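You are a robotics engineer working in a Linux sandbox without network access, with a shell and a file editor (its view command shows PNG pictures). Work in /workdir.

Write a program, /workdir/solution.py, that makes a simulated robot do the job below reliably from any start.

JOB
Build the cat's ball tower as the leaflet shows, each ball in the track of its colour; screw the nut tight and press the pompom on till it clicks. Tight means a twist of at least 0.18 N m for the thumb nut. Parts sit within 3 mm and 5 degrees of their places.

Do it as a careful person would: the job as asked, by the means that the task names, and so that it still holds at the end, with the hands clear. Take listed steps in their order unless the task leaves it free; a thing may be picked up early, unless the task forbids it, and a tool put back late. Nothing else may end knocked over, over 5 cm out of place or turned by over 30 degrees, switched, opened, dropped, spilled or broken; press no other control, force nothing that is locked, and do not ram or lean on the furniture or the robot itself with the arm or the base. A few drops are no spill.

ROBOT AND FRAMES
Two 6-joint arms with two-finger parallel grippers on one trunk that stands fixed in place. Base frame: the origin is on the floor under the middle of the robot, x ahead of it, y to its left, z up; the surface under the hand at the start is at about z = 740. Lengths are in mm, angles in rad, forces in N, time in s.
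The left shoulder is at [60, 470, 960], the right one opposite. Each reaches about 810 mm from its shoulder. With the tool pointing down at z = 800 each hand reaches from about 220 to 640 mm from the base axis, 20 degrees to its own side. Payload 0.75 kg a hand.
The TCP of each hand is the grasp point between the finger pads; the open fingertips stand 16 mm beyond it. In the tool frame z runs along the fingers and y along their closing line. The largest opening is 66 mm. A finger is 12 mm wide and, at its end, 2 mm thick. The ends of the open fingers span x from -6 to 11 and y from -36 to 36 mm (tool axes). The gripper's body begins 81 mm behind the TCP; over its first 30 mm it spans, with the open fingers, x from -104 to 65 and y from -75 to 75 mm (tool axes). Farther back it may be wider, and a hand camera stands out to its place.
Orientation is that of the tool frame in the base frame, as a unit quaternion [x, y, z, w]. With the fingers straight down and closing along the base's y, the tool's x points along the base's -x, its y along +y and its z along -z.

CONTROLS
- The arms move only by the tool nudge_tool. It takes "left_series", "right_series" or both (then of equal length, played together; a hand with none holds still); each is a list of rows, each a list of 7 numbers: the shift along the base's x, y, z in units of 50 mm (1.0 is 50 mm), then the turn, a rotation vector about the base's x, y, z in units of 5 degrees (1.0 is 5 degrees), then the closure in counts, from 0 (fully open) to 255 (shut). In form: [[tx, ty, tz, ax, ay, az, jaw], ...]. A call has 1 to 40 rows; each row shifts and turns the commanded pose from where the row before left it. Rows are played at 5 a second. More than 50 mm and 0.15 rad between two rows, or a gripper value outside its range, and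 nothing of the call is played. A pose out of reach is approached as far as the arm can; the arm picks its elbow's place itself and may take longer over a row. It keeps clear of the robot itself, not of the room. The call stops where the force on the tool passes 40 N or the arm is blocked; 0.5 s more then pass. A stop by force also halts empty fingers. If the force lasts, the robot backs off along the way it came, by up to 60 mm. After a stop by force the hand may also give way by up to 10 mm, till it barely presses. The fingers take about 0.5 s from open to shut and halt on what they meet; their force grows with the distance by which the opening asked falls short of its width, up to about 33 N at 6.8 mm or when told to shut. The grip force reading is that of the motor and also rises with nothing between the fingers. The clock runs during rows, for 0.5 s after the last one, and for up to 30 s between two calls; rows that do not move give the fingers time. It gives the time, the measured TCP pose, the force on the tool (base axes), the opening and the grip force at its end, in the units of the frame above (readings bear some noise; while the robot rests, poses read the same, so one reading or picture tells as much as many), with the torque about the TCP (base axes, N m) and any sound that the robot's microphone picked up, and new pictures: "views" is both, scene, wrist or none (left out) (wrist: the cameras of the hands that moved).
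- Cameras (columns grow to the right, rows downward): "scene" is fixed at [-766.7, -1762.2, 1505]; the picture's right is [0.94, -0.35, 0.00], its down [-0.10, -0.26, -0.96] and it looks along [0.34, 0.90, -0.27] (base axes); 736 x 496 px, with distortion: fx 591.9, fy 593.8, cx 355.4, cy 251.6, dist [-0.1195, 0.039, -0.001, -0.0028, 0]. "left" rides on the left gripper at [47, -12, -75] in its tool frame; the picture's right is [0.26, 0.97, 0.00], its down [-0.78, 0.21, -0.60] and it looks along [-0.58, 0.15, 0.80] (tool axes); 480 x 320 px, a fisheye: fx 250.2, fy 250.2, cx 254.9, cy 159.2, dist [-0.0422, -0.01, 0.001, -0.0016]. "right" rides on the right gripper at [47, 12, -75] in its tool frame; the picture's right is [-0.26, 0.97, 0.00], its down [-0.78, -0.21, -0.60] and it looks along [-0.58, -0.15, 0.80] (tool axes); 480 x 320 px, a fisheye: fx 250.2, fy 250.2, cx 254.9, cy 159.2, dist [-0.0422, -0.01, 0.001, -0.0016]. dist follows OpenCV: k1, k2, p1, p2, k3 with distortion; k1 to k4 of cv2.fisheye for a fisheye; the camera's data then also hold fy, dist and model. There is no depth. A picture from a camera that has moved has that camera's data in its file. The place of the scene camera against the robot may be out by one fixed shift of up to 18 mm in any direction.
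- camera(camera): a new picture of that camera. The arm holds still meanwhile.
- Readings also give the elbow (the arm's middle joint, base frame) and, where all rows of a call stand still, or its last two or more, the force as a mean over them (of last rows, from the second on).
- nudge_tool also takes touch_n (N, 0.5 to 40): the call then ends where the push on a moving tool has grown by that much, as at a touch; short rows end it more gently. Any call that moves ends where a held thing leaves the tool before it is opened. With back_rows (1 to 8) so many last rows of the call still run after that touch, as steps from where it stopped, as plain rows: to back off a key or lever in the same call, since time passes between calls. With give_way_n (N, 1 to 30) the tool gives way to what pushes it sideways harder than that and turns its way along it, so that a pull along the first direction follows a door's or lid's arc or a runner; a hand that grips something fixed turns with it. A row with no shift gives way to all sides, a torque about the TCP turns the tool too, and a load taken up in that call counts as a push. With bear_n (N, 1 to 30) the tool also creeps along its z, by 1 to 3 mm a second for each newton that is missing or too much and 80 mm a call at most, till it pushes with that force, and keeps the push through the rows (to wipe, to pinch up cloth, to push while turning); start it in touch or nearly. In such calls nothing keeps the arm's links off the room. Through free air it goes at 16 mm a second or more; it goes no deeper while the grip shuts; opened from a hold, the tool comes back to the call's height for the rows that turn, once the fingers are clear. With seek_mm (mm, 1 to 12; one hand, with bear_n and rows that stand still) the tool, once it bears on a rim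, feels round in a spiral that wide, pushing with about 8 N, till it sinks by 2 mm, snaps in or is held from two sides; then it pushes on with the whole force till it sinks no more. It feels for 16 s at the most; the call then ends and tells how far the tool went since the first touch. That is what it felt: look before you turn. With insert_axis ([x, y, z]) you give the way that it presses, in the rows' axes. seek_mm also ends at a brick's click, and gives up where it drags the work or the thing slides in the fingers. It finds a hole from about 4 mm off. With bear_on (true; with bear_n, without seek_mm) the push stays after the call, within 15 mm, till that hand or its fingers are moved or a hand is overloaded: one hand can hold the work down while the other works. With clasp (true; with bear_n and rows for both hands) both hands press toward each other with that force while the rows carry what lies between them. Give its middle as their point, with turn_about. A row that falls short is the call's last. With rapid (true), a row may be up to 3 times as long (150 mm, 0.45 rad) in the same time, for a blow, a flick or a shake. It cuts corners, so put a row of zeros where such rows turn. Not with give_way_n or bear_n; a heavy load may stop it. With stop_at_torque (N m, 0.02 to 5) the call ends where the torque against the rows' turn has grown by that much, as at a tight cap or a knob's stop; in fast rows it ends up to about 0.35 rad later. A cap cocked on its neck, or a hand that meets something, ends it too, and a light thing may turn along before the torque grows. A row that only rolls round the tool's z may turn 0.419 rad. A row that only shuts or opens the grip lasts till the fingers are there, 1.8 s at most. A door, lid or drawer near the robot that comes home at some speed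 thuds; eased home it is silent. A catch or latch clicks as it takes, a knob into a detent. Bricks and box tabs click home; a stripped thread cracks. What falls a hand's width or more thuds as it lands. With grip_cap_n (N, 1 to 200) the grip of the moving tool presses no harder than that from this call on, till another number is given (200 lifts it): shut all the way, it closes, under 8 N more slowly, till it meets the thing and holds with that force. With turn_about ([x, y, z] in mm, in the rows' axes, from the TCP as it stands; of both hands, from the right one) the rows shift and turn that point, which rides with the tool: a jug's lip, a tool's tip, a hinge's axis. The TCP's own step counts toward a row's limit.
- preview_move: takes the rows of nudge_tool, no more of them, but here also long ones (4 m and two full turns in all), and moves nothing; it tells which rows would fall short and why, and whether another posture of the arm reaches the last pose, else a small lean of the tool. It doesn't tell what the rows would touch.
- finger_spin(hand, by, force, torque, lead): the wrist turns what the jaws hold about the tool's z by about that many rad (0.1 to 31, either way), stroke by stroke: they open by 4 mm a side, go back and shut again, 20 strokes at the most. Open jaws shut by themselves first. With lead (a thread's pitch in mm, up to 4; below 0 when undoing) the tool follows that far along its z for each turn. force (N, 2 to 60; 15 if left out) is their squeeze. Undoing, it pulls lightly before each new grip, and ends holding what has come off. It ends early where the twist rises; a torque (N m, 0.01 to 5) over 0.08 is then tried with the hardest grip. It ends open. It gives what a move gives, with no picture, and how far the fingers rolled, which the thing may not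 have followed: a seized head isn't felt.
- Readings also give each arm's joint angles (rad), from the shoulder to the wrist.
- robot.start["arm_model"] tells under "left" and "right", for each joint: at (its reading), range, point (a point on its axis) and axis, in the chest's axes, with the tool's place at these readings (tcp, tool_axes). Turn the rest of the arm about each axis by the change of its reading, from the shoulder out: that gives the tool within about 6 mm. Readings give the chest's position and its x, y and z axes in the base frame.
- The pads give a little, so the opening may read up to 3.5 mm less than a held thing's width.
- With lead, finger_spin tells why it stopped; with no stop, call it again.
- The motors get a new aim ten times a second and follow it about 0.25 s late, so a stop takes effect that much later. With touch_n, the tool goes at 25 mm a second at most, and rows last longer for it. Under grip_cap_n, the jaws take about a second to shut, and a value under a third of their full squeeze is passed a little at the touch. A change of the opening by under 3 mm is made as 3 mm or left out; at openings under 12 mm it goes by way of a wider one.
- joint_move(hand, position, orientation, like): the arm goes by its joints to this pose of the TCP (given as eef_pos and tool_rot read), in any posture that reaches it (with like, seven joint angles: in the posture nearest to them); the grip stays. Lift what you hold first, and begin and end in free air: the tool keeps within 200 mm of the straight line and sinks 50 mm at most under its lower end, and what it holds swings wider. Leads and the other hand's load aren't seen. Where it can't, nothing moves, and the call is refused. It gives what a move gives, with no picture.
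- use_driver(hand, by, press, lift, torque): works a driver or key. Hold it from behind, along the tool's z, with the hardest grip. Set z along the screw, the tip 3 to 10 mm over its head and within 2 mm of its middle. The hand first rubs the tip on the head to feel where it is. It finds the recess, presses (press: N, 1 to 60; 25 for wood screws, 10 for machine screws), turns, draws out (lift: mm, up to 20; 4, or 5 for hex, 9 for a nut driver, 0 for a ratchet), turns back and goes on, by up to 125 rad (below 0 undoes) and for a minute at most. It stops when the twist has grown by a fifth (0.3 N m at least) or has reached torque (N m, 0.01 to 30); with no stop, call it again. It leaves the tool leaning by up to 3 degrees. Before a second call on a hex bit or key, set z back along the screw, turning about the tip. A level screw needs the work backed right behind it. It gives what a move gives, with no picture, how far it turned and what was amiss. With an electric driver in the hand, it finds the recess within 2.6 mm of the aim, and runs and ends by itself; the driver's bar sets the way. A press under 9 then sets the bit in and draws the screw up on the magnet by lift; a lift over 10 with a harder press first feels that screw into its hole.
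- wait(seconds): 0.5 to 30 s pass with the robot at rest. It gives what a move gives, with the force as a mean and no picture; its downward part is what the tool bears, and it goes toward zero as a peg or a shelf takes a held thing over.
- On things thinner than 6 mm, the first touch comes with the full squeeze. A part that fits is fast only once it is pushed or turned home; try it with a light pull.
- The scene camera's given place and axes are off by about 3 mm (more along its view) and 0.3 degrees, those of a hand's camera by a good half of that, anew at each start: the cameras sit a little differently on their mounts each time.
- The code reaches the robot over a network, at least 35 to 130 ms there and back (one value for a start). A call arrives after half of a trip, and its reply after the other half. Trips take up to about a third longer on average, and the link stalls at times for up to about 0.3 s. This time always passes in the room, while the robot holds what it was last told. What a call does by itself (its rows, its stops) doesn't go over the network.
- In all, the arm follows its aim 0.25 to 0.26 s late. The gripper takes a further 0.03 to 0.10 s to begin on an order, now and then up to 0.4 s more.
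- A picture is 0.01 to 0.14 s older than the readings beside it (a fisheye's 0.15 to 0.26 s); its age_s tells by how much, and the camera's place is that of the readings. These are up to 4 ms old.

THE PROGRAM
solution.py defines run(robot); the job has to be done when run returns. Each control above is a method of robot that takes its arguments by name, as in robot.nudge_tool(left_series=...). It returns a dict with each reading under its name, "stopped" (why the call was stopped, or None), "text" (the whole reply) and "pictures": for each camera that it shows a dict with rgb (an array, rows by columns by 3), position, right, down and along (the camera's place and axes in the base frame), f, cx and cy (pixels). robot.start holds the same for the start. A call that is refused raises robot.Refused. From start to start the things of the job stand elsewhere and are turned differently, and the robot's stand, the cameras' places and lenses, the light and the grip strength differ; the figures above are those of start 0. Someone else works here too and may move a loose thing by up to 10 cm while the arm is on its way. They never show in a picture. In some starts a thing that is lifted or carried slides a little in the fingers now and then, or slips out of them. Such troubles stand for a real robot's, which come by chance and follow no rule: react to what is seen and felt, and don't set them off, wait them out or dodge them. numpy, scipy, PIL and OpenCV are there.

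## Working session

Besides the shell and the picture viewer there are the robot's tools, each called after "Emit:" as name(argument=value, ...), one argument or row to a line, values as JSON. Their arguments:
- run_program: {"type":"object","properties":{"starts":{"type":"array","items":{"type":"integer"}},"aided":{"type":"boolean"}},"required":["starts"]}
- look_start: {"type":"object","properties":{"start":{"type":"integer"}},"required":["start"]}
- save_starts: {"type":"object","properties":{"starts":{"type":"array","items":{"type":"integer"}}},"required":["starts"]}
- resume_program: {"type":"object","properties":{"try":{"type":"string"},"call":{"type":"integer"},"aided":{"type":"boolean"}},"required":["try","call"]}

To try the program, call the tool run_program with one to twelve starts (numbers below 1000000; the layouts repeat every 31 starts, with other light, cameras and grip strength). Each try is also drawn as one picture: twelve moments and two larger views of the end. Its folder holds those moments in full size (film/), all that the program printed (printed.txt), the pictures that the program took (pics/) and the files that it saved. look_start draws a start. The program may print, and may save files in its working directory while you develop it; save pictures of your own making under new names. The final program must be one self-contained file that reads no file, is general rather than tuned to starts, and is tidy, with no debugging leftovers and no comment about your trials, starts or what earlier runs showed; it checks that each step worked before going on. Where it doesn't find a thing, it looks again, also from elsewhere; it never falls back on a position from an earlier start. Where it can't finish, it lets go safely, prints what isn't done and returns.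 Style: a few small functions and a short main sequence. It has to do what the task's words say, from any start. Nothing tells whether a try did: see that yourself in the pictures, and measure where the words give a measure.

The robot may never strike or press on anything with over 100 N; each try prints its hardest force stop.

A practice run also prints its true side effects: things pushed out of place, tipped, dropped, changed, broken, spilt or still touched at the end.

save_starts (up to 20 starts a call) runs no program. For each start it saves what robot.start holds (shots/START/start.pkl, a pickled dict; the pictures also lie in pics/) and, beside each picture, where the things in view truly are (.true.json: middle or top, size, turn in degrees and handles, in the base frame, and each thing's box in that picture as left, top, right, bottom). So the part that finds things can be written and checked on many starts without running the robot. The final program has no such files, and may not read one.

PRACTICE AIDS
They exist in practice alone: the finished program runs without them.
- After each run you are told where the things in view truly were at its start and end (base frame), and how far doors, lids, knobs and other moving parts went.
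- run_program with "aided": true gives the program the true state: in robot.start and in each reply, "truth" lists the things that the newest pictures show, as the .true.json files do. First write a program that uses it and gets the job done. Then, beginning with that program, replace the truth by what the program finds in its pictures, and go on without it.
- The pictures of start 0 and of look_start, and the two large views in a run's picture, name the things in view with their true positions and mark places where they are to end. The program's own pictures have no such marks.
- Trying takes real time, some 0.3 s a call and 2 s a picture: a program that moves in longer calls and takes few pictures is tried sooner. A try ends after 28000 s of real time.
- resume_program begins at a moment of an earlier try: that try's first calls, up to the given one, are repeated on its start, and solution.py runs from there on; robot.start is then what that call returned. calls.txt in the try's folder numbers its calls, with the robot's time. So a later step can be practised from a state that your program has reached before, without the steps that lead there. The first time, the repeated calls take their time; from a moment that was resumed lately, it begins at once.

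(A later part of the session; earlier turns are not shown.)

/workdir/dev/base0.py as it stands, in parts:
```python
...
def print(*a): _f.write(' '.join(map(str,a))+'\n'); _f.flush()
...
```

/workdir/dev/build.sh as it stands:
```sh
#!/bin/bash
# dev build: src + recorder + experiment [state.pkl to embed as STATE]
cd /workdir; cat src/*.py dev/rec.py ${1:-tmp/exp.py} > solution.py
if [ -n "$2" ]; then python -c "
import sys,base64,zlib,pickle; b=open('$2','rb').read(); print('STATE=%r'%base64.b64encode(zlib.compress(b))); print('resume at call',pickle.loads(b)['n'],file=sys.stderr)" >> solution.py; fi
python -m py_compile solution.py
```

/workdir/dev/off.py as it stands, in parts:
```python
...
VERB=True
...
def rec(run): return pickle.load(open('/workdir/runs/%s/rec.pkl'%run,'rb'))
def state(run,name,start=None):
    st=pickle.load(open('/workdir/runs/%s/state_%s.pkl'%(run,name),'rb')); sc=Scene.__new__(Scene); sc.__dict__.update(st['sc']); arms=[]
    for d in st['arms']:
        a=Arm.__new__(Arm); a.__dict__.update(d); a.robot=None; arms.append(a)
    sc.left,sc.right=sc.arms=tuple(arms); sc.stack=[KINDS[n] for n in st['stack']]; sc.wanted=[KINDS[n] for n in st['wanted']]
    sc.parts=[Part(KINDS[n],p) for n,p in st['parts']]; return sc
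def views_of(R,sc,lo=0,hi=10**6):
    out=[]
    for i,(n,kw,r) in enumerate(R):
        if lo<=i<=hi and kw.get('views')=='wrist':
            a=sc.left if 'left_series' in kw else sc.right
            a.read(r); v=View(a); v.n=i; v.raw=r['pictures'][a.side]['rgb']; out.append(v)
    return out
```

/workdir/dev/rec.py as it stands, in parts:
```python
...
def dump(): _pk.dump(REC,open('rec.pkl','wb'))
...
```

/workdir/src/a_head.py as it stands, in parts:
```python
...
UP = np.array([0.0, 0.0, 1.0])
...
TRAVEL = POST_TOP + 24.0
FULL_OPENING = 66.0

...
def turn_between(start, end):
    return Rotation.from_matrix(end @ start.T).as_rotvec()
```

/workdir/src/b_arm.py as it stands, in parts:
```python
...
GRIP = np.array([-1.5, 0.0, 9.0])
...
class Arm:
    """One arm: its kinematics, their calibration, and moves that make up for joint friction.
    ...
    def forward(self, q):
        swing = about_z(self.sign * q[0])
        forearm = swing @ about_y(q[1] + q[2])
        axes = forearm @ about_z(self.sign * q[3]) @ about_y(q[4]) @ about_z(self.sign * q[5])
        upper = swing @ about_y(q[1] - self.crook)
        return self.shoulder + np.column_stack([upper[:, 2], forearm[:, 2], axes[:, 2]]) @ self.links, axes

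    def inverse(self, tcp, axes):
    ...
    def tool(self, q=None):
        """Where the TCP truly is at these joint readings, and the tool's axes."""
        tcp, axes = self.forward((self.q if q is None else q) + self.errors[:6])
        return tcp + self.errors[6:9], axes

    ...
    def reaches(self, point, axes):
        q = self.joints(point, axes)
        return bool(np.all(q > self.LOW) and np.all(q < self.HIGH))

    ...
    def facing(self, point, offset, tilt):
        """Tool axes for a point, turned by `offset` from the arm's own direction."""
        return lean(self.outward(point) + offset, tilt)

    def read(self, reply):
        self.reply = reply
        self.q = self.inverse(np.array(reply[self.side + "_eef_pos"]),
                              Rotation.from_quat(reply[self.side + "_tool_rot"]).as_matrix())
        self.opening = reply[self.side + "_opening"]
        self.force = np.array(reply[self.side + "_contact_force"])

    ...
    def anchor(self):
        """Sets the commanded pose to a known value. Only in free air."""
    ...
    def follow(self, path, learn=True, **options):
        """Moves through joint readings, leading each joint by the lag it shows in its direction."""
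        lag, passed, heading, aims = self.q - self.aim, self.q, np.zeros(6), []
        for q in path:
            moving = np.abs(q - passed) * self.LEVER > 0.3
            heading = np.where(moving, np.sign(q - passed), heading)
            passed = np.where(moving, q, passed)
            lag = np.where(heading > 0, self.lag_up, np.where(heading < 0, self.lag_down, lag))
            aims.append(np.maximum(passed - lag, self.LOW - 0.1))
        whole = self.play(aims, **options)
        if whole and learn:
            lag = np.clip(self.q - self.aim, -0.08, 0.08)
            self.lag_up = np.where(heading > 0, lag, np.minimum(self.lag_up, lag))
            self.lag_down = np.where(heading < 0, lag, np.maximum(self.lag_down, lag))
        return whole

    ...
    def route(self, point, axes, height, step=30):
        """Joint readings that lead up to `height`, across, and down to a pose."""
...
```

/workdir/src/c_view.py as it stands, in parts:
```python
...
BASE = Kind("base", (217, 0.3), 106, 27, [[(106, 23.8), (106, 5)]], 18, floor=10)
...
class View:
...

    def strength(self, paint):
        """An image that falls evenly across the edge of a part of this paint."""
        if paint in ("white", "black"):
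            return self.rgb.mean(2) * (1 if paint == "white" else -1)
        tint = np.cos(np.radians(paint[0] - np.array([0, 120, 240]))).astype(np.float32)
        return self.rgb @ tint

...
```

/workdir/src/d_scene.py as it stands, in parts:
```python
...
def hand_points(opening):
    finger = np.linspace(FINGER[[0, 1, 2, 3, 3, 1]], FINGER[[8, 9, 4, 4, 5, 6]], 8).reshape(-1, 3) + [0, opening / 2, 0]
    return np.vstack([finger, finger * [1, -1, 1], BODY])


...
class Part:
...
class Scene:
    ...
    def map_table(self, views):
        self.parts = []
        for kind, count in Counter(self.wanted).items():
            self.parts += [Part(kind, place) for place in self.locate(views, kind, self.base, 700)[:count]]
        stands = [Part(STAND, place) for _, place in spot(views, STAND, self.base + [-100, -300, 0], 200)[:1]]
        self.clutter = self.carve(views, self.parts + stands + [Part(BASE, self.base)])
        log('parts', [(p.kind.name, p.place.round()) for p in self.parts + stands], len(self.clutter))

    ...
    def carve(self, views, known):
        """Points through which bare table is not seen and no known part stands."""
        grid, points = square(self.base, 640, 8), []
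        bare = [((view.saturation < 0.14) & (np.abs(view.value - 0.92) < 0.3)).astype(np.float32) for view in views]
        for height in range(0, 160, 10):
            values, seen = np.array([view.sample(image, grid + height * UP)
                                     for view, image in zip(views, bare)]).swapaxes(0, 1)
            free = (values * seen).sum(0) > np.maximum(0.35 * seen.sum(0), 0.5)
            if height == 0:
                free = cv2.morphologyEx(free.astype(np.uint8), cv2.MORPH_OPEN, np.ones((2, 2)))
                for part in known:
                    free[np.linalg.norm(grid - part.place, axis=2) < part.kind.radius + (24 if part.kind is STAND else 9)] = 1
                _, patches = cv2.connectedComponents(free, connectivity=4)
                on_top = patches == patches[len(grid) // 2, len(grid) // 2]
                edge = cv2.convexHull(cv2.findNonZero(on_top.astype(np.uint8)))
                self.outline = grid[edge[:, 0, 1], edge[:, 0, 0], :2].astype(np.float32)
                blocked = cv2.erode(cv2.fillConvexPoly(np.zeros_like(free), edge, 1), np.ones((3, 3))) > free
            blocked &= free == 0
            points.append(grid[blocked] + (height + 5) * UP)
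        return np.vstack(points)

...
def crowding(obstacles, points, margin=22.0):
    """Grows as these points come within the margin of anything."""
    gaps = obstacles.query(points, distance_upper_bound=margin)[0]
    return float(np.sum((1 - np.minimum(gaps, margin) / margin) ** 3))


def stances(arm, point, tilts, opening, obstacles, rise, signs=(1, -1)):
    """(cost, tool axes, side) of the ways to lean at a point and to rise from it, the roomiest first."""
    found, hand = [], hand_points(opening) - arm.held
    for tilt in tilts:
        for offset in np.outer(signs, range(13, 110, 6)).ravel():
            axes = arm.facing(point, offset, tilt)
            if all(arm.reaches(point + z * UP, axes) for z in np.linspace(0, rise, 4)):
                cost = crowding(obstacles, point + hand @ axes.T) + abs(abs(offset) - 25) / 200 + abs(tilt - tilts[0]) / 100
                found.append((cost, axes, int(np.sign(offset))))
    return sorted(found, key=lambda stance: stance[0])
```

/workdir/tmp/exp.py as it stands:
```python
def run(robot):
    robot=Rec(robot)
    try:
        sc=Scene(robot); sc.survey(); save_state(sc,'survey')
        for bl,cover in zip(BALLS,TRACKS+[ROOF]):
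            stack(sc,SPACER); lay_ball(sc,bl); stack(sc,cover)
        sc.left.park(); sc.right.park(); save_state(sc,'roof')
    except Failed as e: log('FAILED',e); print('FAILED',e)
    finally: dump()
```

View /workdir/tmp/v.png

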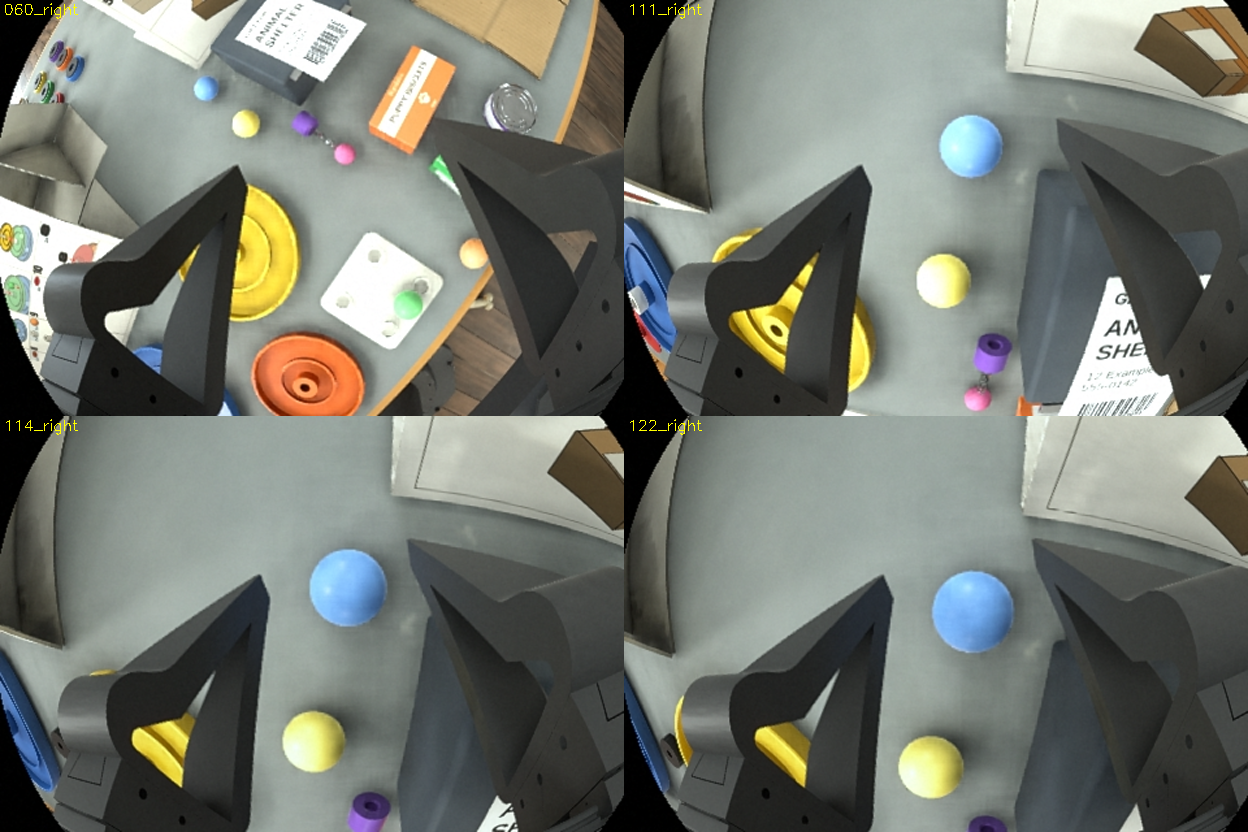

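View /workdir/tmp/w.png

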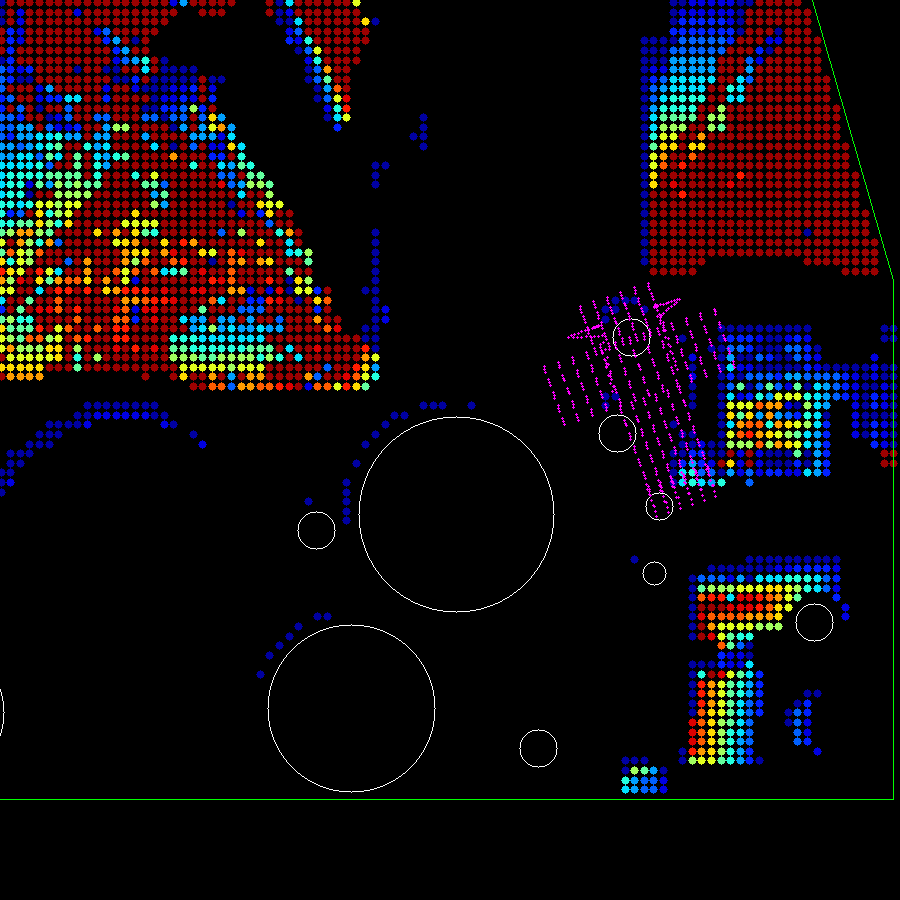

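```bash
cd /workdir; ls shots/3 shots/3/pics; python - <<'E'
import json,glob
for s in (3,8,1,14):
  seen={}
  for f in glob.glob('shots/%d/pics/*.true.json'%s):
    d=json.load(open(f))
    for t in (d if isinstance(d,list) else d.get('things',d)):
        seen[(t['name'],tuple(t.get('centre',t.get('top'))))]=t
  print('==',s)
  for k,t in seen.items():
    if not any(w in k[0] for w in ('track','ball','spacer','roof','nut','base')) or 'leaflet' in k[0]: print({a:b for a,b in t.items() if a!='box'})
E
python - <<'E'
exec(open('dev/off.py').read())
sc=state('010_start3','survey'); R=rec('010_start3')
a=sc.right
for i in range(89,98):
    a.read(R[i][2]); print(i,a.tool()[0],a.force,R[i][2]['right_torque'],a.opening)
print(R[92][2]['text'])
E
```

```text
shots/3:
pics
start.pkl

shots/3/pics:
000_left.json
000_left.png
000_left.true.json
000_right.json
000_right.png
000_right.true.json
000_scene.json
000_scene.png
000_scene.true.json
== 3
{'name': 'pompom teaser', 'centre': [502.0, -525.0, 752.0], 'size': [24.0, 24.0, 77.0], 'yaw': 174.0, 'tilt': 91, 'foot_top_z': [739.0, 764.0]}
== 8
{'name': 'pompom teaser', 'centre': [455.0, -463.0, 752.0], 'size': [24.0, 24.0, 77.0], 'yaw': 127.0, 'tilt': 91, 'foot_top_z': [739.0, 764.0]}
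== 1
{'name': 'pompom teaser', 'centre': [668.0, -316.0, 752.0], 'size': [24.0, 24.0, 77.0], 'yaw': 49.0, 'tilt': 91, 'foot_top_z': [739.0, 764.0]}
== 14
{'name': 'pompom teaser', 'centre': [577.0, -180.0, 752.0], 'size': [24.0, 24.0, 77.0], 'yaw': 127.0, 'tilt': 91, 'foot_top_z': [739.0, 764.0]}
89 [ 677.74 -500.18  791.2 ] [ 2.2  0.9 20.7] [-0.78, 0.53, 0.04] 49.0
90 [ 677.74 -500.26  790.71] [ 5.4  0.9 30.7] [-1.16, 0.8, 0.16] 49.3
91 [ 677.12 -500.12  790.15] [ 6.4  2.2 39.7] [-1.57, 1.05, 0.4] 49.4
92 [ 677.01 -499.31  791.45] [-1.2  0.2  0.6] [0.02, 0.05, 0.01] 49.0
93 [ 678.52 -500.27  789.54] [10.1  1.8 29.5] [-1.28, 0.98, 0.28] 49.3
94 [ 678.34 -500.1   790.27] [ 3.8  3.1 21.1] [-0.93, 0.57, 0.2] 49.0
95 [ 677.32 -499.8   789.59] [24.6  3.1 25. ] [-1.16, 1.1, 0.61] 49.6
96 [ 677.24 -499.77  789.61] [24.5  2.  23.9] [-1.17, 1.09, 0.65] 49.8
97 [ 676.55 -519.94  790.88] [28.3 -2.2 25.3] [-0.17, 1.44, 0.55] 0.0
time_s: 274.7
left_eef_pos: [327.6, 465.0, 1058.5]
left_tool_rot: [-0.02, 0.999, -0.022, 0.019]
left_contact_force: [-0.2, -0.3, 0.0]
left_torque: [-0.05, 0.03, -0.01]
left_opening: 47.8
left_finger_force: 0.0
left_joint angles: [-0.014, -0.328, 0.0, 1.916, 0.045, 1.515, 0.021]
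left_elbow: [20.0, 468.9, 1262.9]
right_eef_pos: [679.2, -500.0, 792.2]
right_tool_rot: [0.965, 0.164, 0.203, 0.001]
right_contact_force: [-1.2, 0.2, 0.6]
right_torque: [0.02, 0.05, 0.01]
right_opening: 49.0
right_finger_force: 0.1
right_joint angles: [-0.079, 0.89, 0.0, 1.119, 0.143, 0.737, 2.637]
right_elbow: [329.9, -490.9, 1103.0]
right joints allow a turn about the tool's z of: [0.349, -5.585]
chest position: [-0.1, 0.0, 960.0]
chest axes: [[1.0, 0.0, 0.0], [0.0, 1.0, 0.0], [0.0, 0.0, 1.0]]
head pan, tilt: [-0.133, 0.913]
stops so far: 1, the hardest at 40 N
stopped in row 1 (right hand): the force on the tool passed its limit at 40 N (the readings are from after the stop); the commanded pose is now the measured one
```

```bash
cd /workdir; python - <<'E'
exec(open('dev/off.py').read())
sc=state('010_start3','survey'); R=rec('010_start3')
V=[v for v in views_of(R,sc,0,44) if v.arm is sc.right][1:]
print(len(V))
ims=[]
for v in [V[i] for i in (0,1,2,7,8,3)]:
    b=((v.saturation<0.14)&(np.abs(v.value-0.92)<0.3))
    im=v.raw.copy(); im2=im.copy(); im2[b&(v.clear>0)]=(im2[b&(v.clear>0)]*0.5+[0,110,0]).astype(np.uint8)
    ims.append(np.hstack([im,im2])); print(v.grey)
cv2.imwrite('tmp/v.png',np.vstack([np.hstack(ims[i:i+2]) for i in (0,2,4)])[...,::-1])
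E
```

```text
9
[163.99 173.54 165.92]
[140.24 149.61 142.1 ]
[147.97 156.73 147.18]
[143.19 152.36 143.32]
[154.86 163.79 156.66]
[144.71 155.78 148.71]
```

View /workdir/tmp/v.png

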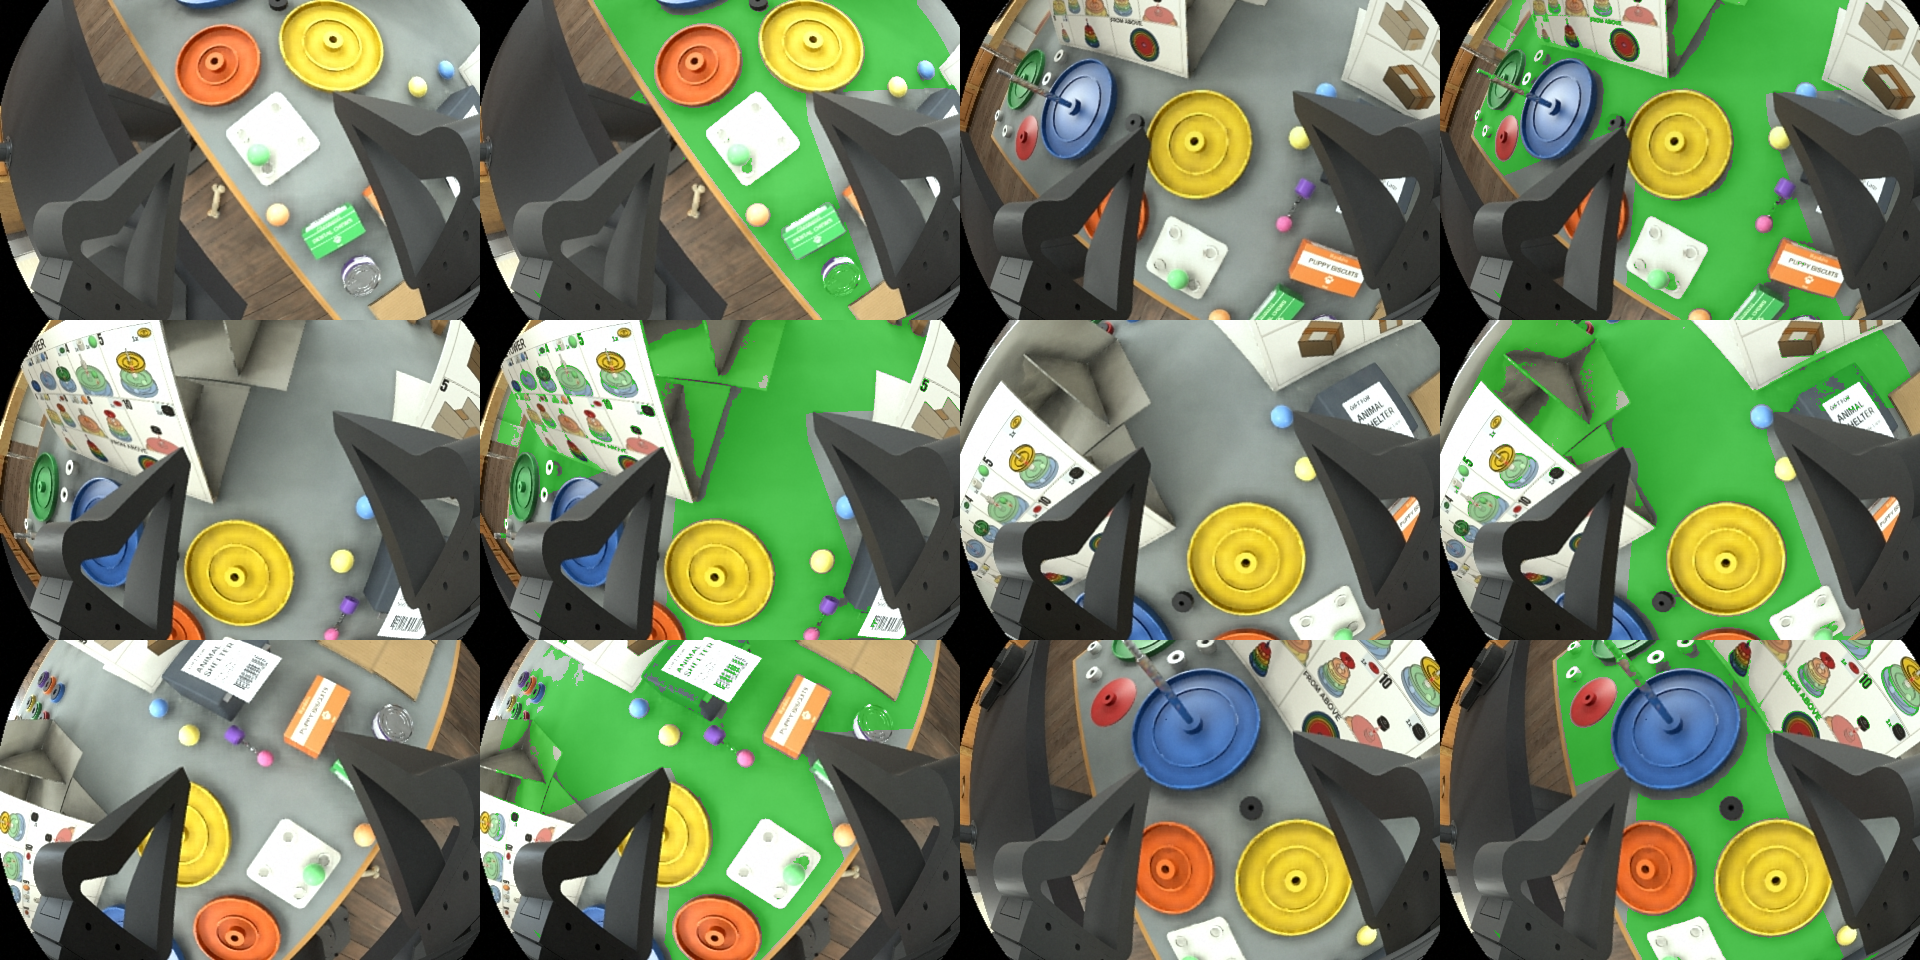

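```bash
cd /workdir; cat > tmp/probe.py <<'E'
import re
def run(robot):
    res=[]
    arm=Arm(robot,'left'); arm.anchor()
    for y in (0,120,230,350,470):
      for off,tilt in ((-15,44),(20,44),(-50,44),(50,44),(90,44),(20,20),(180,0)):
        p=np.array([400.,y,TRAVEL]); ax=arm.facing(p,off,tilt)
        if not arm.reaches(p,ax): continue
        arm.follow(arm.route(p,ax,TRAVEL))
        for z in (755,):
            tcp,axes=arm.forward(arm.aim); rows=[]; poses=[]
            for q in [np.array([400.,y,zz]) for zz in (930,870,810)]+[np.array([x,y,z]) for x in range(400,200,-10)]:
                a=arm.facing(q,off,tilt); t=q-a@GRIP
                rows.append([*((t-tcp)/50).tolist(),*(np.degrees(turn_between(axes,a))/5).tolist(),0]); tcp,axes=t,a; poses.append((t,a,arm.reaches(q,a)))
            r=robot.preview_move(left_series=rows)
            res.append((y,off,tilt,poses,r['text']))
    _pk.dump(res,open('probe.pkl','wb')); print(res[0][4]); print(res[15][4])
E
dev/build.sh tmp/probe.py
```

```text
(no output)
```

Emit:
run_program(
  starts=[8],
)

```text
start 8: the program ran to its end; ended at 343 s after 84 calls; force stops 0; side effects: none; picture: runs/011_start8/film.png
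truly, at the start (base frame, mm): tower base middle [488.0, -82.0, 850.0], turned -90.0 degrees; blue ball middle [352.0, -493.0, 756.0], turned -163.0 degrees; tower spacer middle [358.0, 237.0, 751.0], turned -173.0 degrees; green track middle [500.0, 212.0, 750.0], turned -90.0 degrees; green ball middle [519.0, -232.0, 756.0], turned -120.0 degrees; tower spacer middle [299.0, 232.0, 751.0], turned -69.0 degrees; yellow track middle [525.0, -357.0, 750.0], turned -90.0 degrees; yellow ball middle [548.0, -486.0, 756.0], turned 124.0 degrees; tower spacer middle [323.0, -49.0, 751.0], turned -72.0 degrees; orange track middle [372.0, -258.0, 750.0], turned -90.0 degrees; orange ball middle [365.0, -433.0, 760.0], turned -66.0 degrees; tower spacer middle [362.0, 318.0, 751.0], turned 82.0 degrees; tower roof middle [335.0, 86.0, 749.0], turned -90.0 degrees; thumb nut middle [765.0, -369.0, 747.0], turned 42.0 degrees; pompom teaser middle [455.0, -463.0, 752.0], turned 127.0 degrees; ball stand middle [357.0, -404.0, 744.0], turned -90.0 degrees
truly, at the end (base frame, mm): tower base middle [488.0, -82.0, 850.0], turned -90.0 degrees; blue ball middle [352.0, -493.0, 756.0], turned -163.0 degrees; tower spacer middle [358.0, 237.0, 751.0], turned -173.0 degrees; green track middle [500.0, 212.0, 750.0], turned -90.0 degrees; green ball middle [519.0, -232.0, 756.0], turned -120.0 degrees; tower spacer middle [299.0, 232.0, 751.0], turned -69.0 degrees; yellow track middle [525.0, -357.0, 750.0], turned -90.0 degrees; yellow ball middle [548.0, -486.0, 756.0], turned 124.0 degrees; tower spacer middle [323.0, -49.0, 751.0], turned -72.0 degrees; orange track middle [372.0, -258.0, 750.0], turned -90.0 degrees; orange ball middle [365.0, -433.0, 760.0], turned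 -66.0 degrees; tower spacer middle [362.0, 318.0, 751.0], turned 82.0 degrees; tower roof middle [335.0, 86.0, 749.0], turned -90.0 degrees; thumb nut middle [765.0, -369.0, 747.0], turned 42.0 degrees; pompom teaser middle [455.0, -463.0, 752.0], turned 127.0 degrees; ball stand middle [357.0, -404.0, 744.0], turned -90.0 degrees
left hand would fall short: row 18, 19, 20, 21, 22, 23 (row 18: the arm would meet the robot's body; short by 5.0 mm and 0.017 rad; no clear posture reaches the last pose from here)
left hand would fall short: row 10, 11, 12, 13, 14, 15, 16, 17, 18, 19, 20, 21, 22, 23 (row 10: the arm would meet the robot's body; short by 8.0 mm and 0.017 rad; no clear posture reaches the last pose from here)
```

```bash
cd /workdir; python - <<'E'
exec(open('dev/off.py').read())
import re
res=pickle.load(open('runs/011_start8/probe.pkl','rb')); sc=state('010_start8','survey'); a=sc.left; a.errors*=0
for y,off,tilt,poses,text in res:
    m=re.search(r'\(row (\d+): ([^;]*)',text)
    if not m: print(y,off,tilt,'free; reach to',min([p[0][0] for p in poses if p[2]]).round()); continue
    k=int(m.group(1))-1; t,ax,ok=poses[k]; H=t+hand_points(66)@ax.T; q=a.inverse(t,ax)
    i=H[:,0].argmin(); w=t-ax[:,2]*a.links[2]
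    print(y,off,tilt,k,m.group(2)[18:],ok,'tcp',t.round(),'rear',H[i].round(),'wrist',w.round(),q)
E
```

```text
0 -15 44 17  the robot's body True tcp [259.   5. 763.] rear [173.  77. 813.] wrist [240. 143. 906.] [1.07 0.63 1.99 2.28 0.33 0.57]
0 20 44 12  the robot's body True tcp [306.   3. 763.] rear [157. 103. 786.] wrist [203.  96. 906.] [ 1.21  0.68  1.88 -1.93  0.34 -0.84]
0 -50 44 22  the robot's body True tcp [213.   4. 763.] rear [170.  77. 838.] wrist [287. 122. 906.] [0.99 0.71 1.81 1.28 0.72 0.94]
0 50 44 9  the robot's body True tcp [335.   1. 763.] rear [156.   4. 786.] wrist [198.  23. 906.] [ 1.27  0.82  1.56 -1.15  0.75 -1.15]
0 20 20 14  the robot's body True tcp [289.   1. 764.] rear [161.  88. 858.] wrist [240.  49. 952.] [ 1.17  0.69  1.62 -0.27  0.52 -2.53]
120 -15 44 16  the robot's body True tcp [269. 125. 763.] rear [174. 184. 813.] wrist [230. 258. 906.] [0.89 0.49 2.39 2.58 0.54 0.2 ]
120 20 44 11  the robot's body True tcp [316. 123. 763.] rear [154. 199. 786.] wrist [200. 199. 906.] [ 1.09  0.53  2.26 -2.34  0.49 -0.36]
120 -50 44 21  the robot's body True tcp [222. 125. 763.] rear [171. 191. 838.] wrist [282. 250. 906.] [0.78 0.54 2.24 1.51 0.72 0.54]
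120 50 44 9  the robot's body True tcp [335. 120. 763.] rear [157.  98. 786.] wrist [196. 123. 906.] [ 1.2   0.63  2.   -1.39  0.71 -0.77]
120 90 44 11  the robot's body True tcp [316. 117. 763.] rear [158.  32. 786.] wrist [204.  34. 906.] [ 1.25  0.8   1.6  -0.8   1.18 -0.77]
120 20 20 13  the robot's body True tcp [299. 121. 764.] rear [160. 188. 858.] wrist [243. 161. 952.] [ 1.04  0.48  2.07 -0.47  0.31 -2.3 ]
120 180 0 19  the robot's body True tcp [239. 121. 764.] rear [161. 109. 858.] wrist [239. 121. 964.] [ 1.1   0.51  1.93  0.    0.7  -0.  ]
230 -15 44 15  the robot's body True tcp [278. 235. 763.] rear [173. 274. 813.] wrist [214. 358. 906.] [0.63 0.44 2.67 2.67 0.74 0.02]
230 20 44 10  the robot's body True tcp [325. 232. 763.] rear [151. 273. 786.] wrist [196. 283. 906.] [ 0.94  0.46  2.53 -2.48  0.64 -0.13]
230 -50 44 20  the robot's body True tcp [231. 235. 763.] rear [168. 291. 838.] wrist [267. 369. 906.] [0.45 0.46 2.54 1.61 0.75 0.21]
230 50 44 9  the robot's body True tcp [335. 229. 763.] rear [156. 226. 786.] wrist [198. 207. 906.] [ 1.09  0.52  2.29 -1.53  0.72 -0.48]
230 90 44 13  the robot's body True tcp [296. 226. 763.] rear [153. 120. 786.] wrist [198. 128. 906.] [ 1.19  0.62  2.01 -0.83  1.05 -0.54]
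230 20 20 12  the robot's body False tcp [308. 231. 764.] rear [159. 268. 858.] wrist [246. 258. 952.] [ 0.85  0.34  2.37 -0.9   0.19 -1.84]
230 180 0 19  the robot's body True tcp [239. 231. 764.] rear [164. 206. 858.] wrist [239. 231. 964.] [ 0.93  0.32  2.31  0.    0.51 -0.  ]
350 -15 44 12  the robot's body True tcp [306. 353. 763.] rear [155. 449. 786.] wrist [201. 444. 906.] [ 0.19  0.46  2.83  2.68  0.89 -0.09]
350 20 44 9  the robot's body True tcp [335. 350. 763.] rear [157. 334. 786.] wrist [196. 358. 906.] [ 0.69  0.44  2.72 -2.52  0.78  0.01]
350 -50 44 17  the robot's body True tcp [259. 355. 763.] rear [172. 426. 813.] wrist [238. 492. 906.] [-0.12  0.44  2.71  1.61  0.77 -0.01]
350 50 44 10  the robot's body True tcp [325. 348. 763.] rear [155. 293. 786.] wrist [201. 287. 906.] [ 0.92  0.46  2.53 -1.61  0.75 -0.22]
350 90 44 15  the robot's body True tcp [278. 345. 763.] rear [170. 203. 786.] wrist [211. 224. 906.] [ 1.02  0.51  2.32 -0.83  0.95 -0.33]
350 20 20 11  the robot's body False tcp [318. 350. 764.] rear [165. 337. 858.] wrist [250. 356. 952.] [ 0.54  0.24  2.59 -1.59  0.15 -1.12]
350 180 0 20  the robot's body True tcp [229. 351. 764.] rear [158. 364. 855.] wrist [229. 351. 964.] [ 0.62  0.16  2.64  0.    0.34 -0.  ]
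470 -15 44 9  the robot's body True tcp [335. 471. 763.] rear [157. 492. 786.] wrist [201. 507. 906.] [-0.26  0.45  2.82  2.68  0.88 -0.08]
470 20 44 9  the robot's body True tcp [335. 468. 763.] rear [160. 432. 786.] wrist [205. 421. 906.] [ 0.33  0.45  2.8  -2.52  0.85  0.09]
470 -50 44 13  the robot's body True tcp [297. 474. 763.] rear [163. 593. 786.] wrist [208. 580. 906.] [-0.64  0.44  2.69  1.62  0.77  0.01]
470 50 44 13  the robot's body True tcp [297. 466. 763.] rear [163. 347. 786.] wrist [207. 360. 906.] [ 0.64  0.44  2.69 -1.62  0.77 -0.01]
470 90 44 18  the robot's body True tcp [250. 465. 763.] rear [175. 382. 813.] wrist [250. 326. 906.] [ 0.65  0.46  2.51 -0.8   0.88 -0.18]
470 20 20 11  the robot's body False tcp [318. 469. 764.] rear [167. 442. 858.] wrist [254. 446. 952.] [ 0.12  0.21  2.68 -1.91  0.17 -0.78]
470 180 0 20  the robot's body False tcp [229. 470. 764.] rear [163. 440. 855.] wrist [229. 470. 964.] [ 0.    0.1   2.77  0.    0.27 -0.  ]
```

```bash
cd /workdir; python - <<'E'
import re
def sub(f,a,b):
    s=open(f).read(); assert s.count(a)==1,(f,a,s.count(a)); open(f,'w').write(s.replace(a,b))
sub('src/c_view.py','''    def strength(self, paint):''','''    def bare(self):
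        """Where the picture shows the table's even grey."""
        grey = (self.saturation < np.minimum(0.25 * (self.value - 0.4), 0.12)) & (self.value < 1.22)
        even = cv2.morphologyEx(self.value, cv2.MORPH_GRADIENT, np.ones((3, 3))) < 0.1
        return cv2.dilate(cv2.erode((grey & even).astype(np.float32), np.ones((5, 5))), np.ones((7, 7)))

    def strength(self, paint):''')
sub('src/d_scene.py','''        bare = [((view.saturation < 0.14) & (np.abs(view.value - 0.92) < 0.3)).astype(np.float32) for view in views]
''','''        bare = [view.bare() for view in views]
''')
sub('src/d_scene.py','''            if all(arm.reaches(point + z * UP, axes) for z in np.linspace(0, rise, 4)):
                cost = crowding(obstacles, point + hand @ axes.T) + abs(abs(offset) - 25) / 200 + abs(tilt - tilts[0]) / 100
''','''            points = point + hand @ axes.T
            if points[:, 0].min() > PLATFORM and all(arm.reaches(point + z * UP, axes) for z in np.linspace(0, rise, 4)):
                cost = crowding(obstacles, points) + abs(abs(offset) - 25) / 200 + abs(tilt - tilts[0]) / 100
''')
sub('src/a_head.py','''FULL_OPENING = 66.0''','''PLATFORM = 182.0  # the robot's own platform ends short of this x
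FULL_OPENING = 66.0''')
sub('src/b_arm.py','''        if whole and learn:''','''        if whole and learn and np.linalg.norm(self.force) < 8:''')
E
cat > dev/mapv.py <<'E'
def draw_map(sc,H=None,S=0.75):
    im=np.zeros((int(750*S),int(1300*S),3),np.uint8)
    def P(p): return (int((500-p[1])*S),int((900-p[0])*S))
    for p in sc.clutter[np.argsort(sc.clutter[:,2])]:
        c=cv2.applyColorMap(np.uint8([[min(255,(p[2]-740)*1.6)]]),cv2.COLORMAP_JET)[0,0].tolist(); cv2.circle(im,P(p),3,c,-1)
    for p in sc.parts+[Part(BASE,sc.base)]: cv2.circle(im,P(p.place),int(p.kind.radius*S),(255,255,255),1)
    if H is not None:
        for p in H: cv2.circle(im,P(p),1,(255,0,255),-1)
    cv2.polylines(im,[np.int32([P(p) for p in sc.outline])],True,(0,255,0))
    return im
E
python - <<'E'
exec(open('dev/off.py').read()); exec(open('dev/mapv.py').read()); VERB=False
ims=[]
for s in (3,1,8):
    sc=state('010_start%d'%s,'survey'); R=rec('010_start%d'%s)
    V=views_of(R,sc,0,44)[1:]
    sc.map_table(V); ims.append(draw_map(sc))
    if s==3:
        W=[v for v in V if v.arm is sc.right]; t=[]
        for v in [W[i] for i in (0,2,7,8)]:
            im=v.raw.copy(); b=(v.bare()>0)&(v.clear>0); im[b]=(im[b]*0.5+[0,110,0]).astype(np.uint8); t.append(im[...,::-1])
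        m=cv2.resize(np.vstack([np.hstack(t[:2]),np.hstack(t[2:])]),ims[0].shape[1::-1])
cv2.imwrite('tmp/v.png',np.vstack([np.hstack([ims[0],m]),np.hstack(ims[1:])]))
E
```

```text
(no output)
```

View /workdir/tmp/v.png

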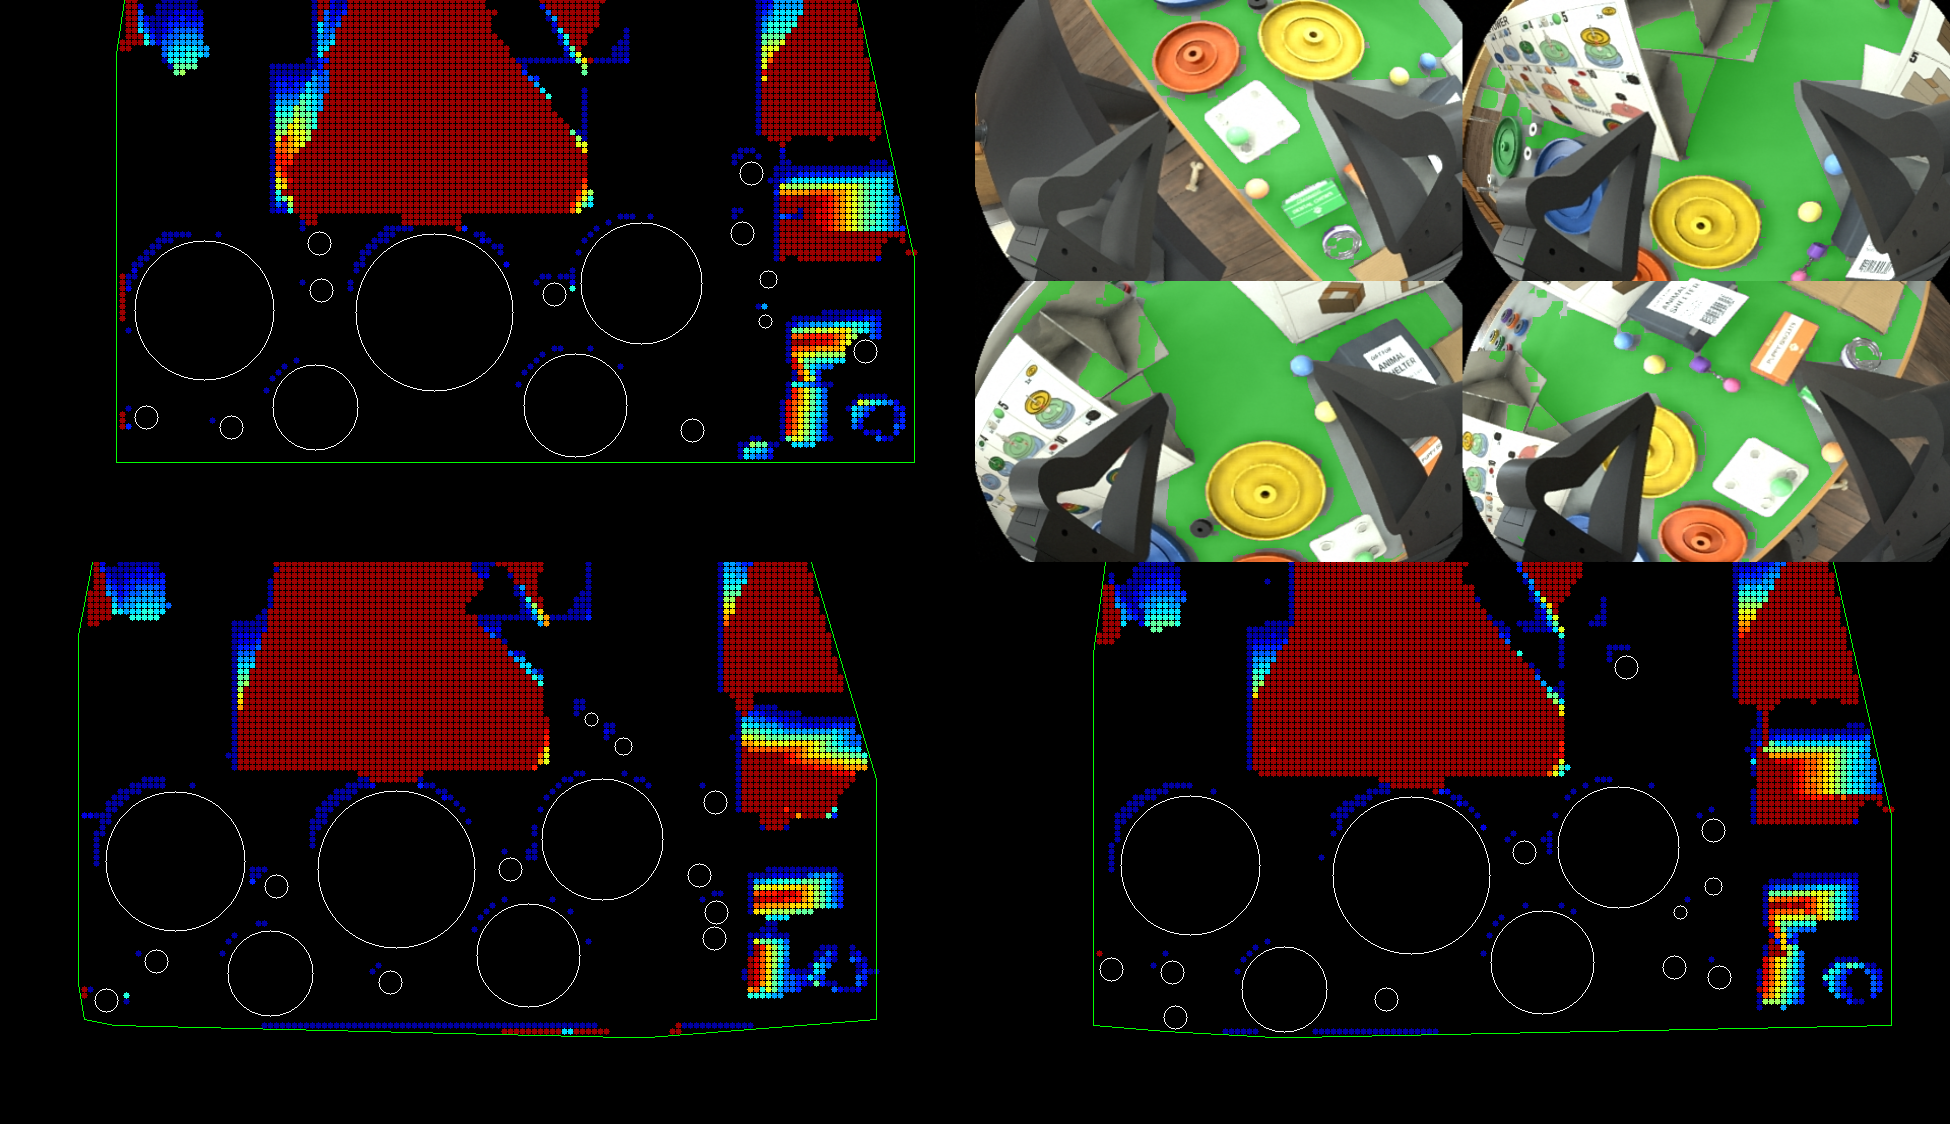

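```bash
cd /workdir; grep cand runs/010_start3/out.txt | head -30; grep cand runs/010_start1/out.txt | head -22; grep cand runs/010_start8/out.txt | head -22; cat dev/base0.py | head -5; ls runs/008_start11
```

```text
    cand green track 0.88 0.86 [486. 228. 740.]
    cand yellow track 1.0 0.89 [ 522. -355.  740.]
    cand orange track 0.97 0.97 [ 359. -268.  740.]
    cand orange track 0.42 0.0 [484. 614. 740.]
    cand orange track 0.38 0.17 [ 471. -619.  740.]
    cand orange track 0.36 0.08 [ 208. -661.  740.]
    cand orange track 0.33 0.09 [203. 296. 740.]
    cand orange track 0.33 0.15 [481. 401. 740.]
    cand roof 0.98 0.99 [356.  80. 740.]
    cand blue ball 0.79 0.42 [1032. -401.  734.]
    cand blue ball 0.69 0.98 [ 668. -502.  742.]
    cand blue ball 0.35 0.37 [633. -43. 742.]
    cand blue ball 0.31 0.28 [524.   5. 738.]
    cand green ball 0.81 0.0 [1102. -330.  740.]
    cand green ball 0.76 1.0 [ 326. -424.  745.]
    cand green ball 0.47 0.41 [ 374. -587.  749.]
    cand green ball 0.46 0.49 [ 319. -582.  748.]
    cand green ball 0.37 0.48 [ 376. -569.  738.]
    cand green ball 0.32 0.25 [407. 226. 738.]
    cand green ball 0.31 0.21 [421. 181. 734.]
    cand green ball 0.3 0.23 [543. 285. 732.]
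    cand yellow ball 0.64 0.0 [784. 504. 740.]
    cand yellow ball 0.64 0.81 [ 589. -490.  741.]
    cand yellow ball 0.58 0.0 [674. 502. 740.]
    cand yellow ball 0.38 0.0 [696. 544. 740.]
    cand yellow ball 0.32 0.0 [742. 504. 740.]
    cand yellow ball 0.31 0.0 [718. 524. 740.]
    cand yellow ball 0.31 0.0 [528. 518. 740.]
    cand orange ball 0.69 0.52 [ 431. -654.  749.]
    cand orange ball 0.61 0.0 [848. 246. 740.]
    cand green track 0.87 0.83 [500. 267. 740.]
    cand yellow track 0.99 0.98 [ 529. -303.  740.]
    cand orange track 0.99 0.99 [ 376. -204.  740.]
    cand orange track 0.47 0.11 [491. 519. 740.]
    cand orange track 0.35 0.17 [ 434. -568.  740.]
    cand orange track 0.31 0.07 [ 222. -513.  740.]
    cand orange track 0.31 0.12 [ 219. -662.  740.]
    cand orange track 0.31 0.11 [205. 298. 740.]
    cand roof 0.97 0.97 [351. 140. 740.]
    cand blue ball 0.62 0.96 [ 490. -181.  740.]
    cand blue ball 0.46 0.21 [947.  10. 753.]
    cand blue ball 0.45 0.26 [932.  61. 753.]
    cand blue ball 0.33 0.27 [632.  10. 737.]
    cand blue ball 0.32 0.31 [530.  57. 738.]
    cand blue ball 0.31 0.32 [568. -76. 742.]
    cand green ball 0.76 0.98 [ 482. -433.  740.]
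    cand green ball 0.4 0.47 [ 383. -537.  749.]
    cand green ball 0.39 0.38 [ 385. -518.  735.]
    cand green ball 0.36 0.36 [ 328. -520.  730.]
    cand green ball 0.35 0.61 [ 330. -532.  748.]
    cand green ball 0.34 0.22 [421. 253. 736.]
    cand green ball 0.3 0.23 [501. 348. 731.]
    cand green track 0.9 0.85 [495. 213. 740.]
    cand yellow track 1.0 0.98 [ 519. -357.  740.]
    cand orange track 0.99 0.98 [ 366. -257.  740.]
    cand orange track 0.4 0.2 [ 472. -616.  740.]
    cand orange track 0.33 0.16 [527. 573. 740.]
    cand orange track 0.32 0.11 [ 209. -656.  740.]
    cand orange track 0.31 0.17 [225. 357. 740.]
    cand roof 0.99 0.98 [329.  87. 740.]
    cand blue ball 0.8 0.46 [1010. -403.  742.]
    cand blue ball 0.67 0.99 [ 346. -492.  741.]
    cand blue ball 0.35 0.36 [618. -48. 743.]
    cand green ball 0.83 0.0 [1092. -336.  740.]
    cand green ball 0.71 0.98 [ 513. -232.  740.]
    cand green ball 0.49 0.49 [ 374. -587.  751.]
    cand green ball 0.49 0.59 [ 318. -581.  751.]
    cand green ball 0.36 0.47 [ 374. -571.  735.]
    cand green ball 0.31 0.24 [434. 265. 735.]
    cand green ball 0.31 0.24 [418. 189. 735.]
    cand green ball 0.31 0.24 [454. 283. 732.]
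    cand yellow ball 0.74 0.94 [ 542. -485.  740.]
    cand yellow ball 0.32 0.16 [ 519. -356.  745.]
    cand orange ball 0.65 0.51 [ 428. -654.  750.]
import numpy as np, pickle, time
from scipy.spatial.transform import Rotation as Rot
np.set_printoptions(suppress=True,linewidth=200)
Z=np.array([0,0,1.])
def tool(heading,tilt=0):
cal.pkl
calls.txt
film
film.png
free.pkl
out.txt
pics
printed.txt
rec.pkl
solution.py
```

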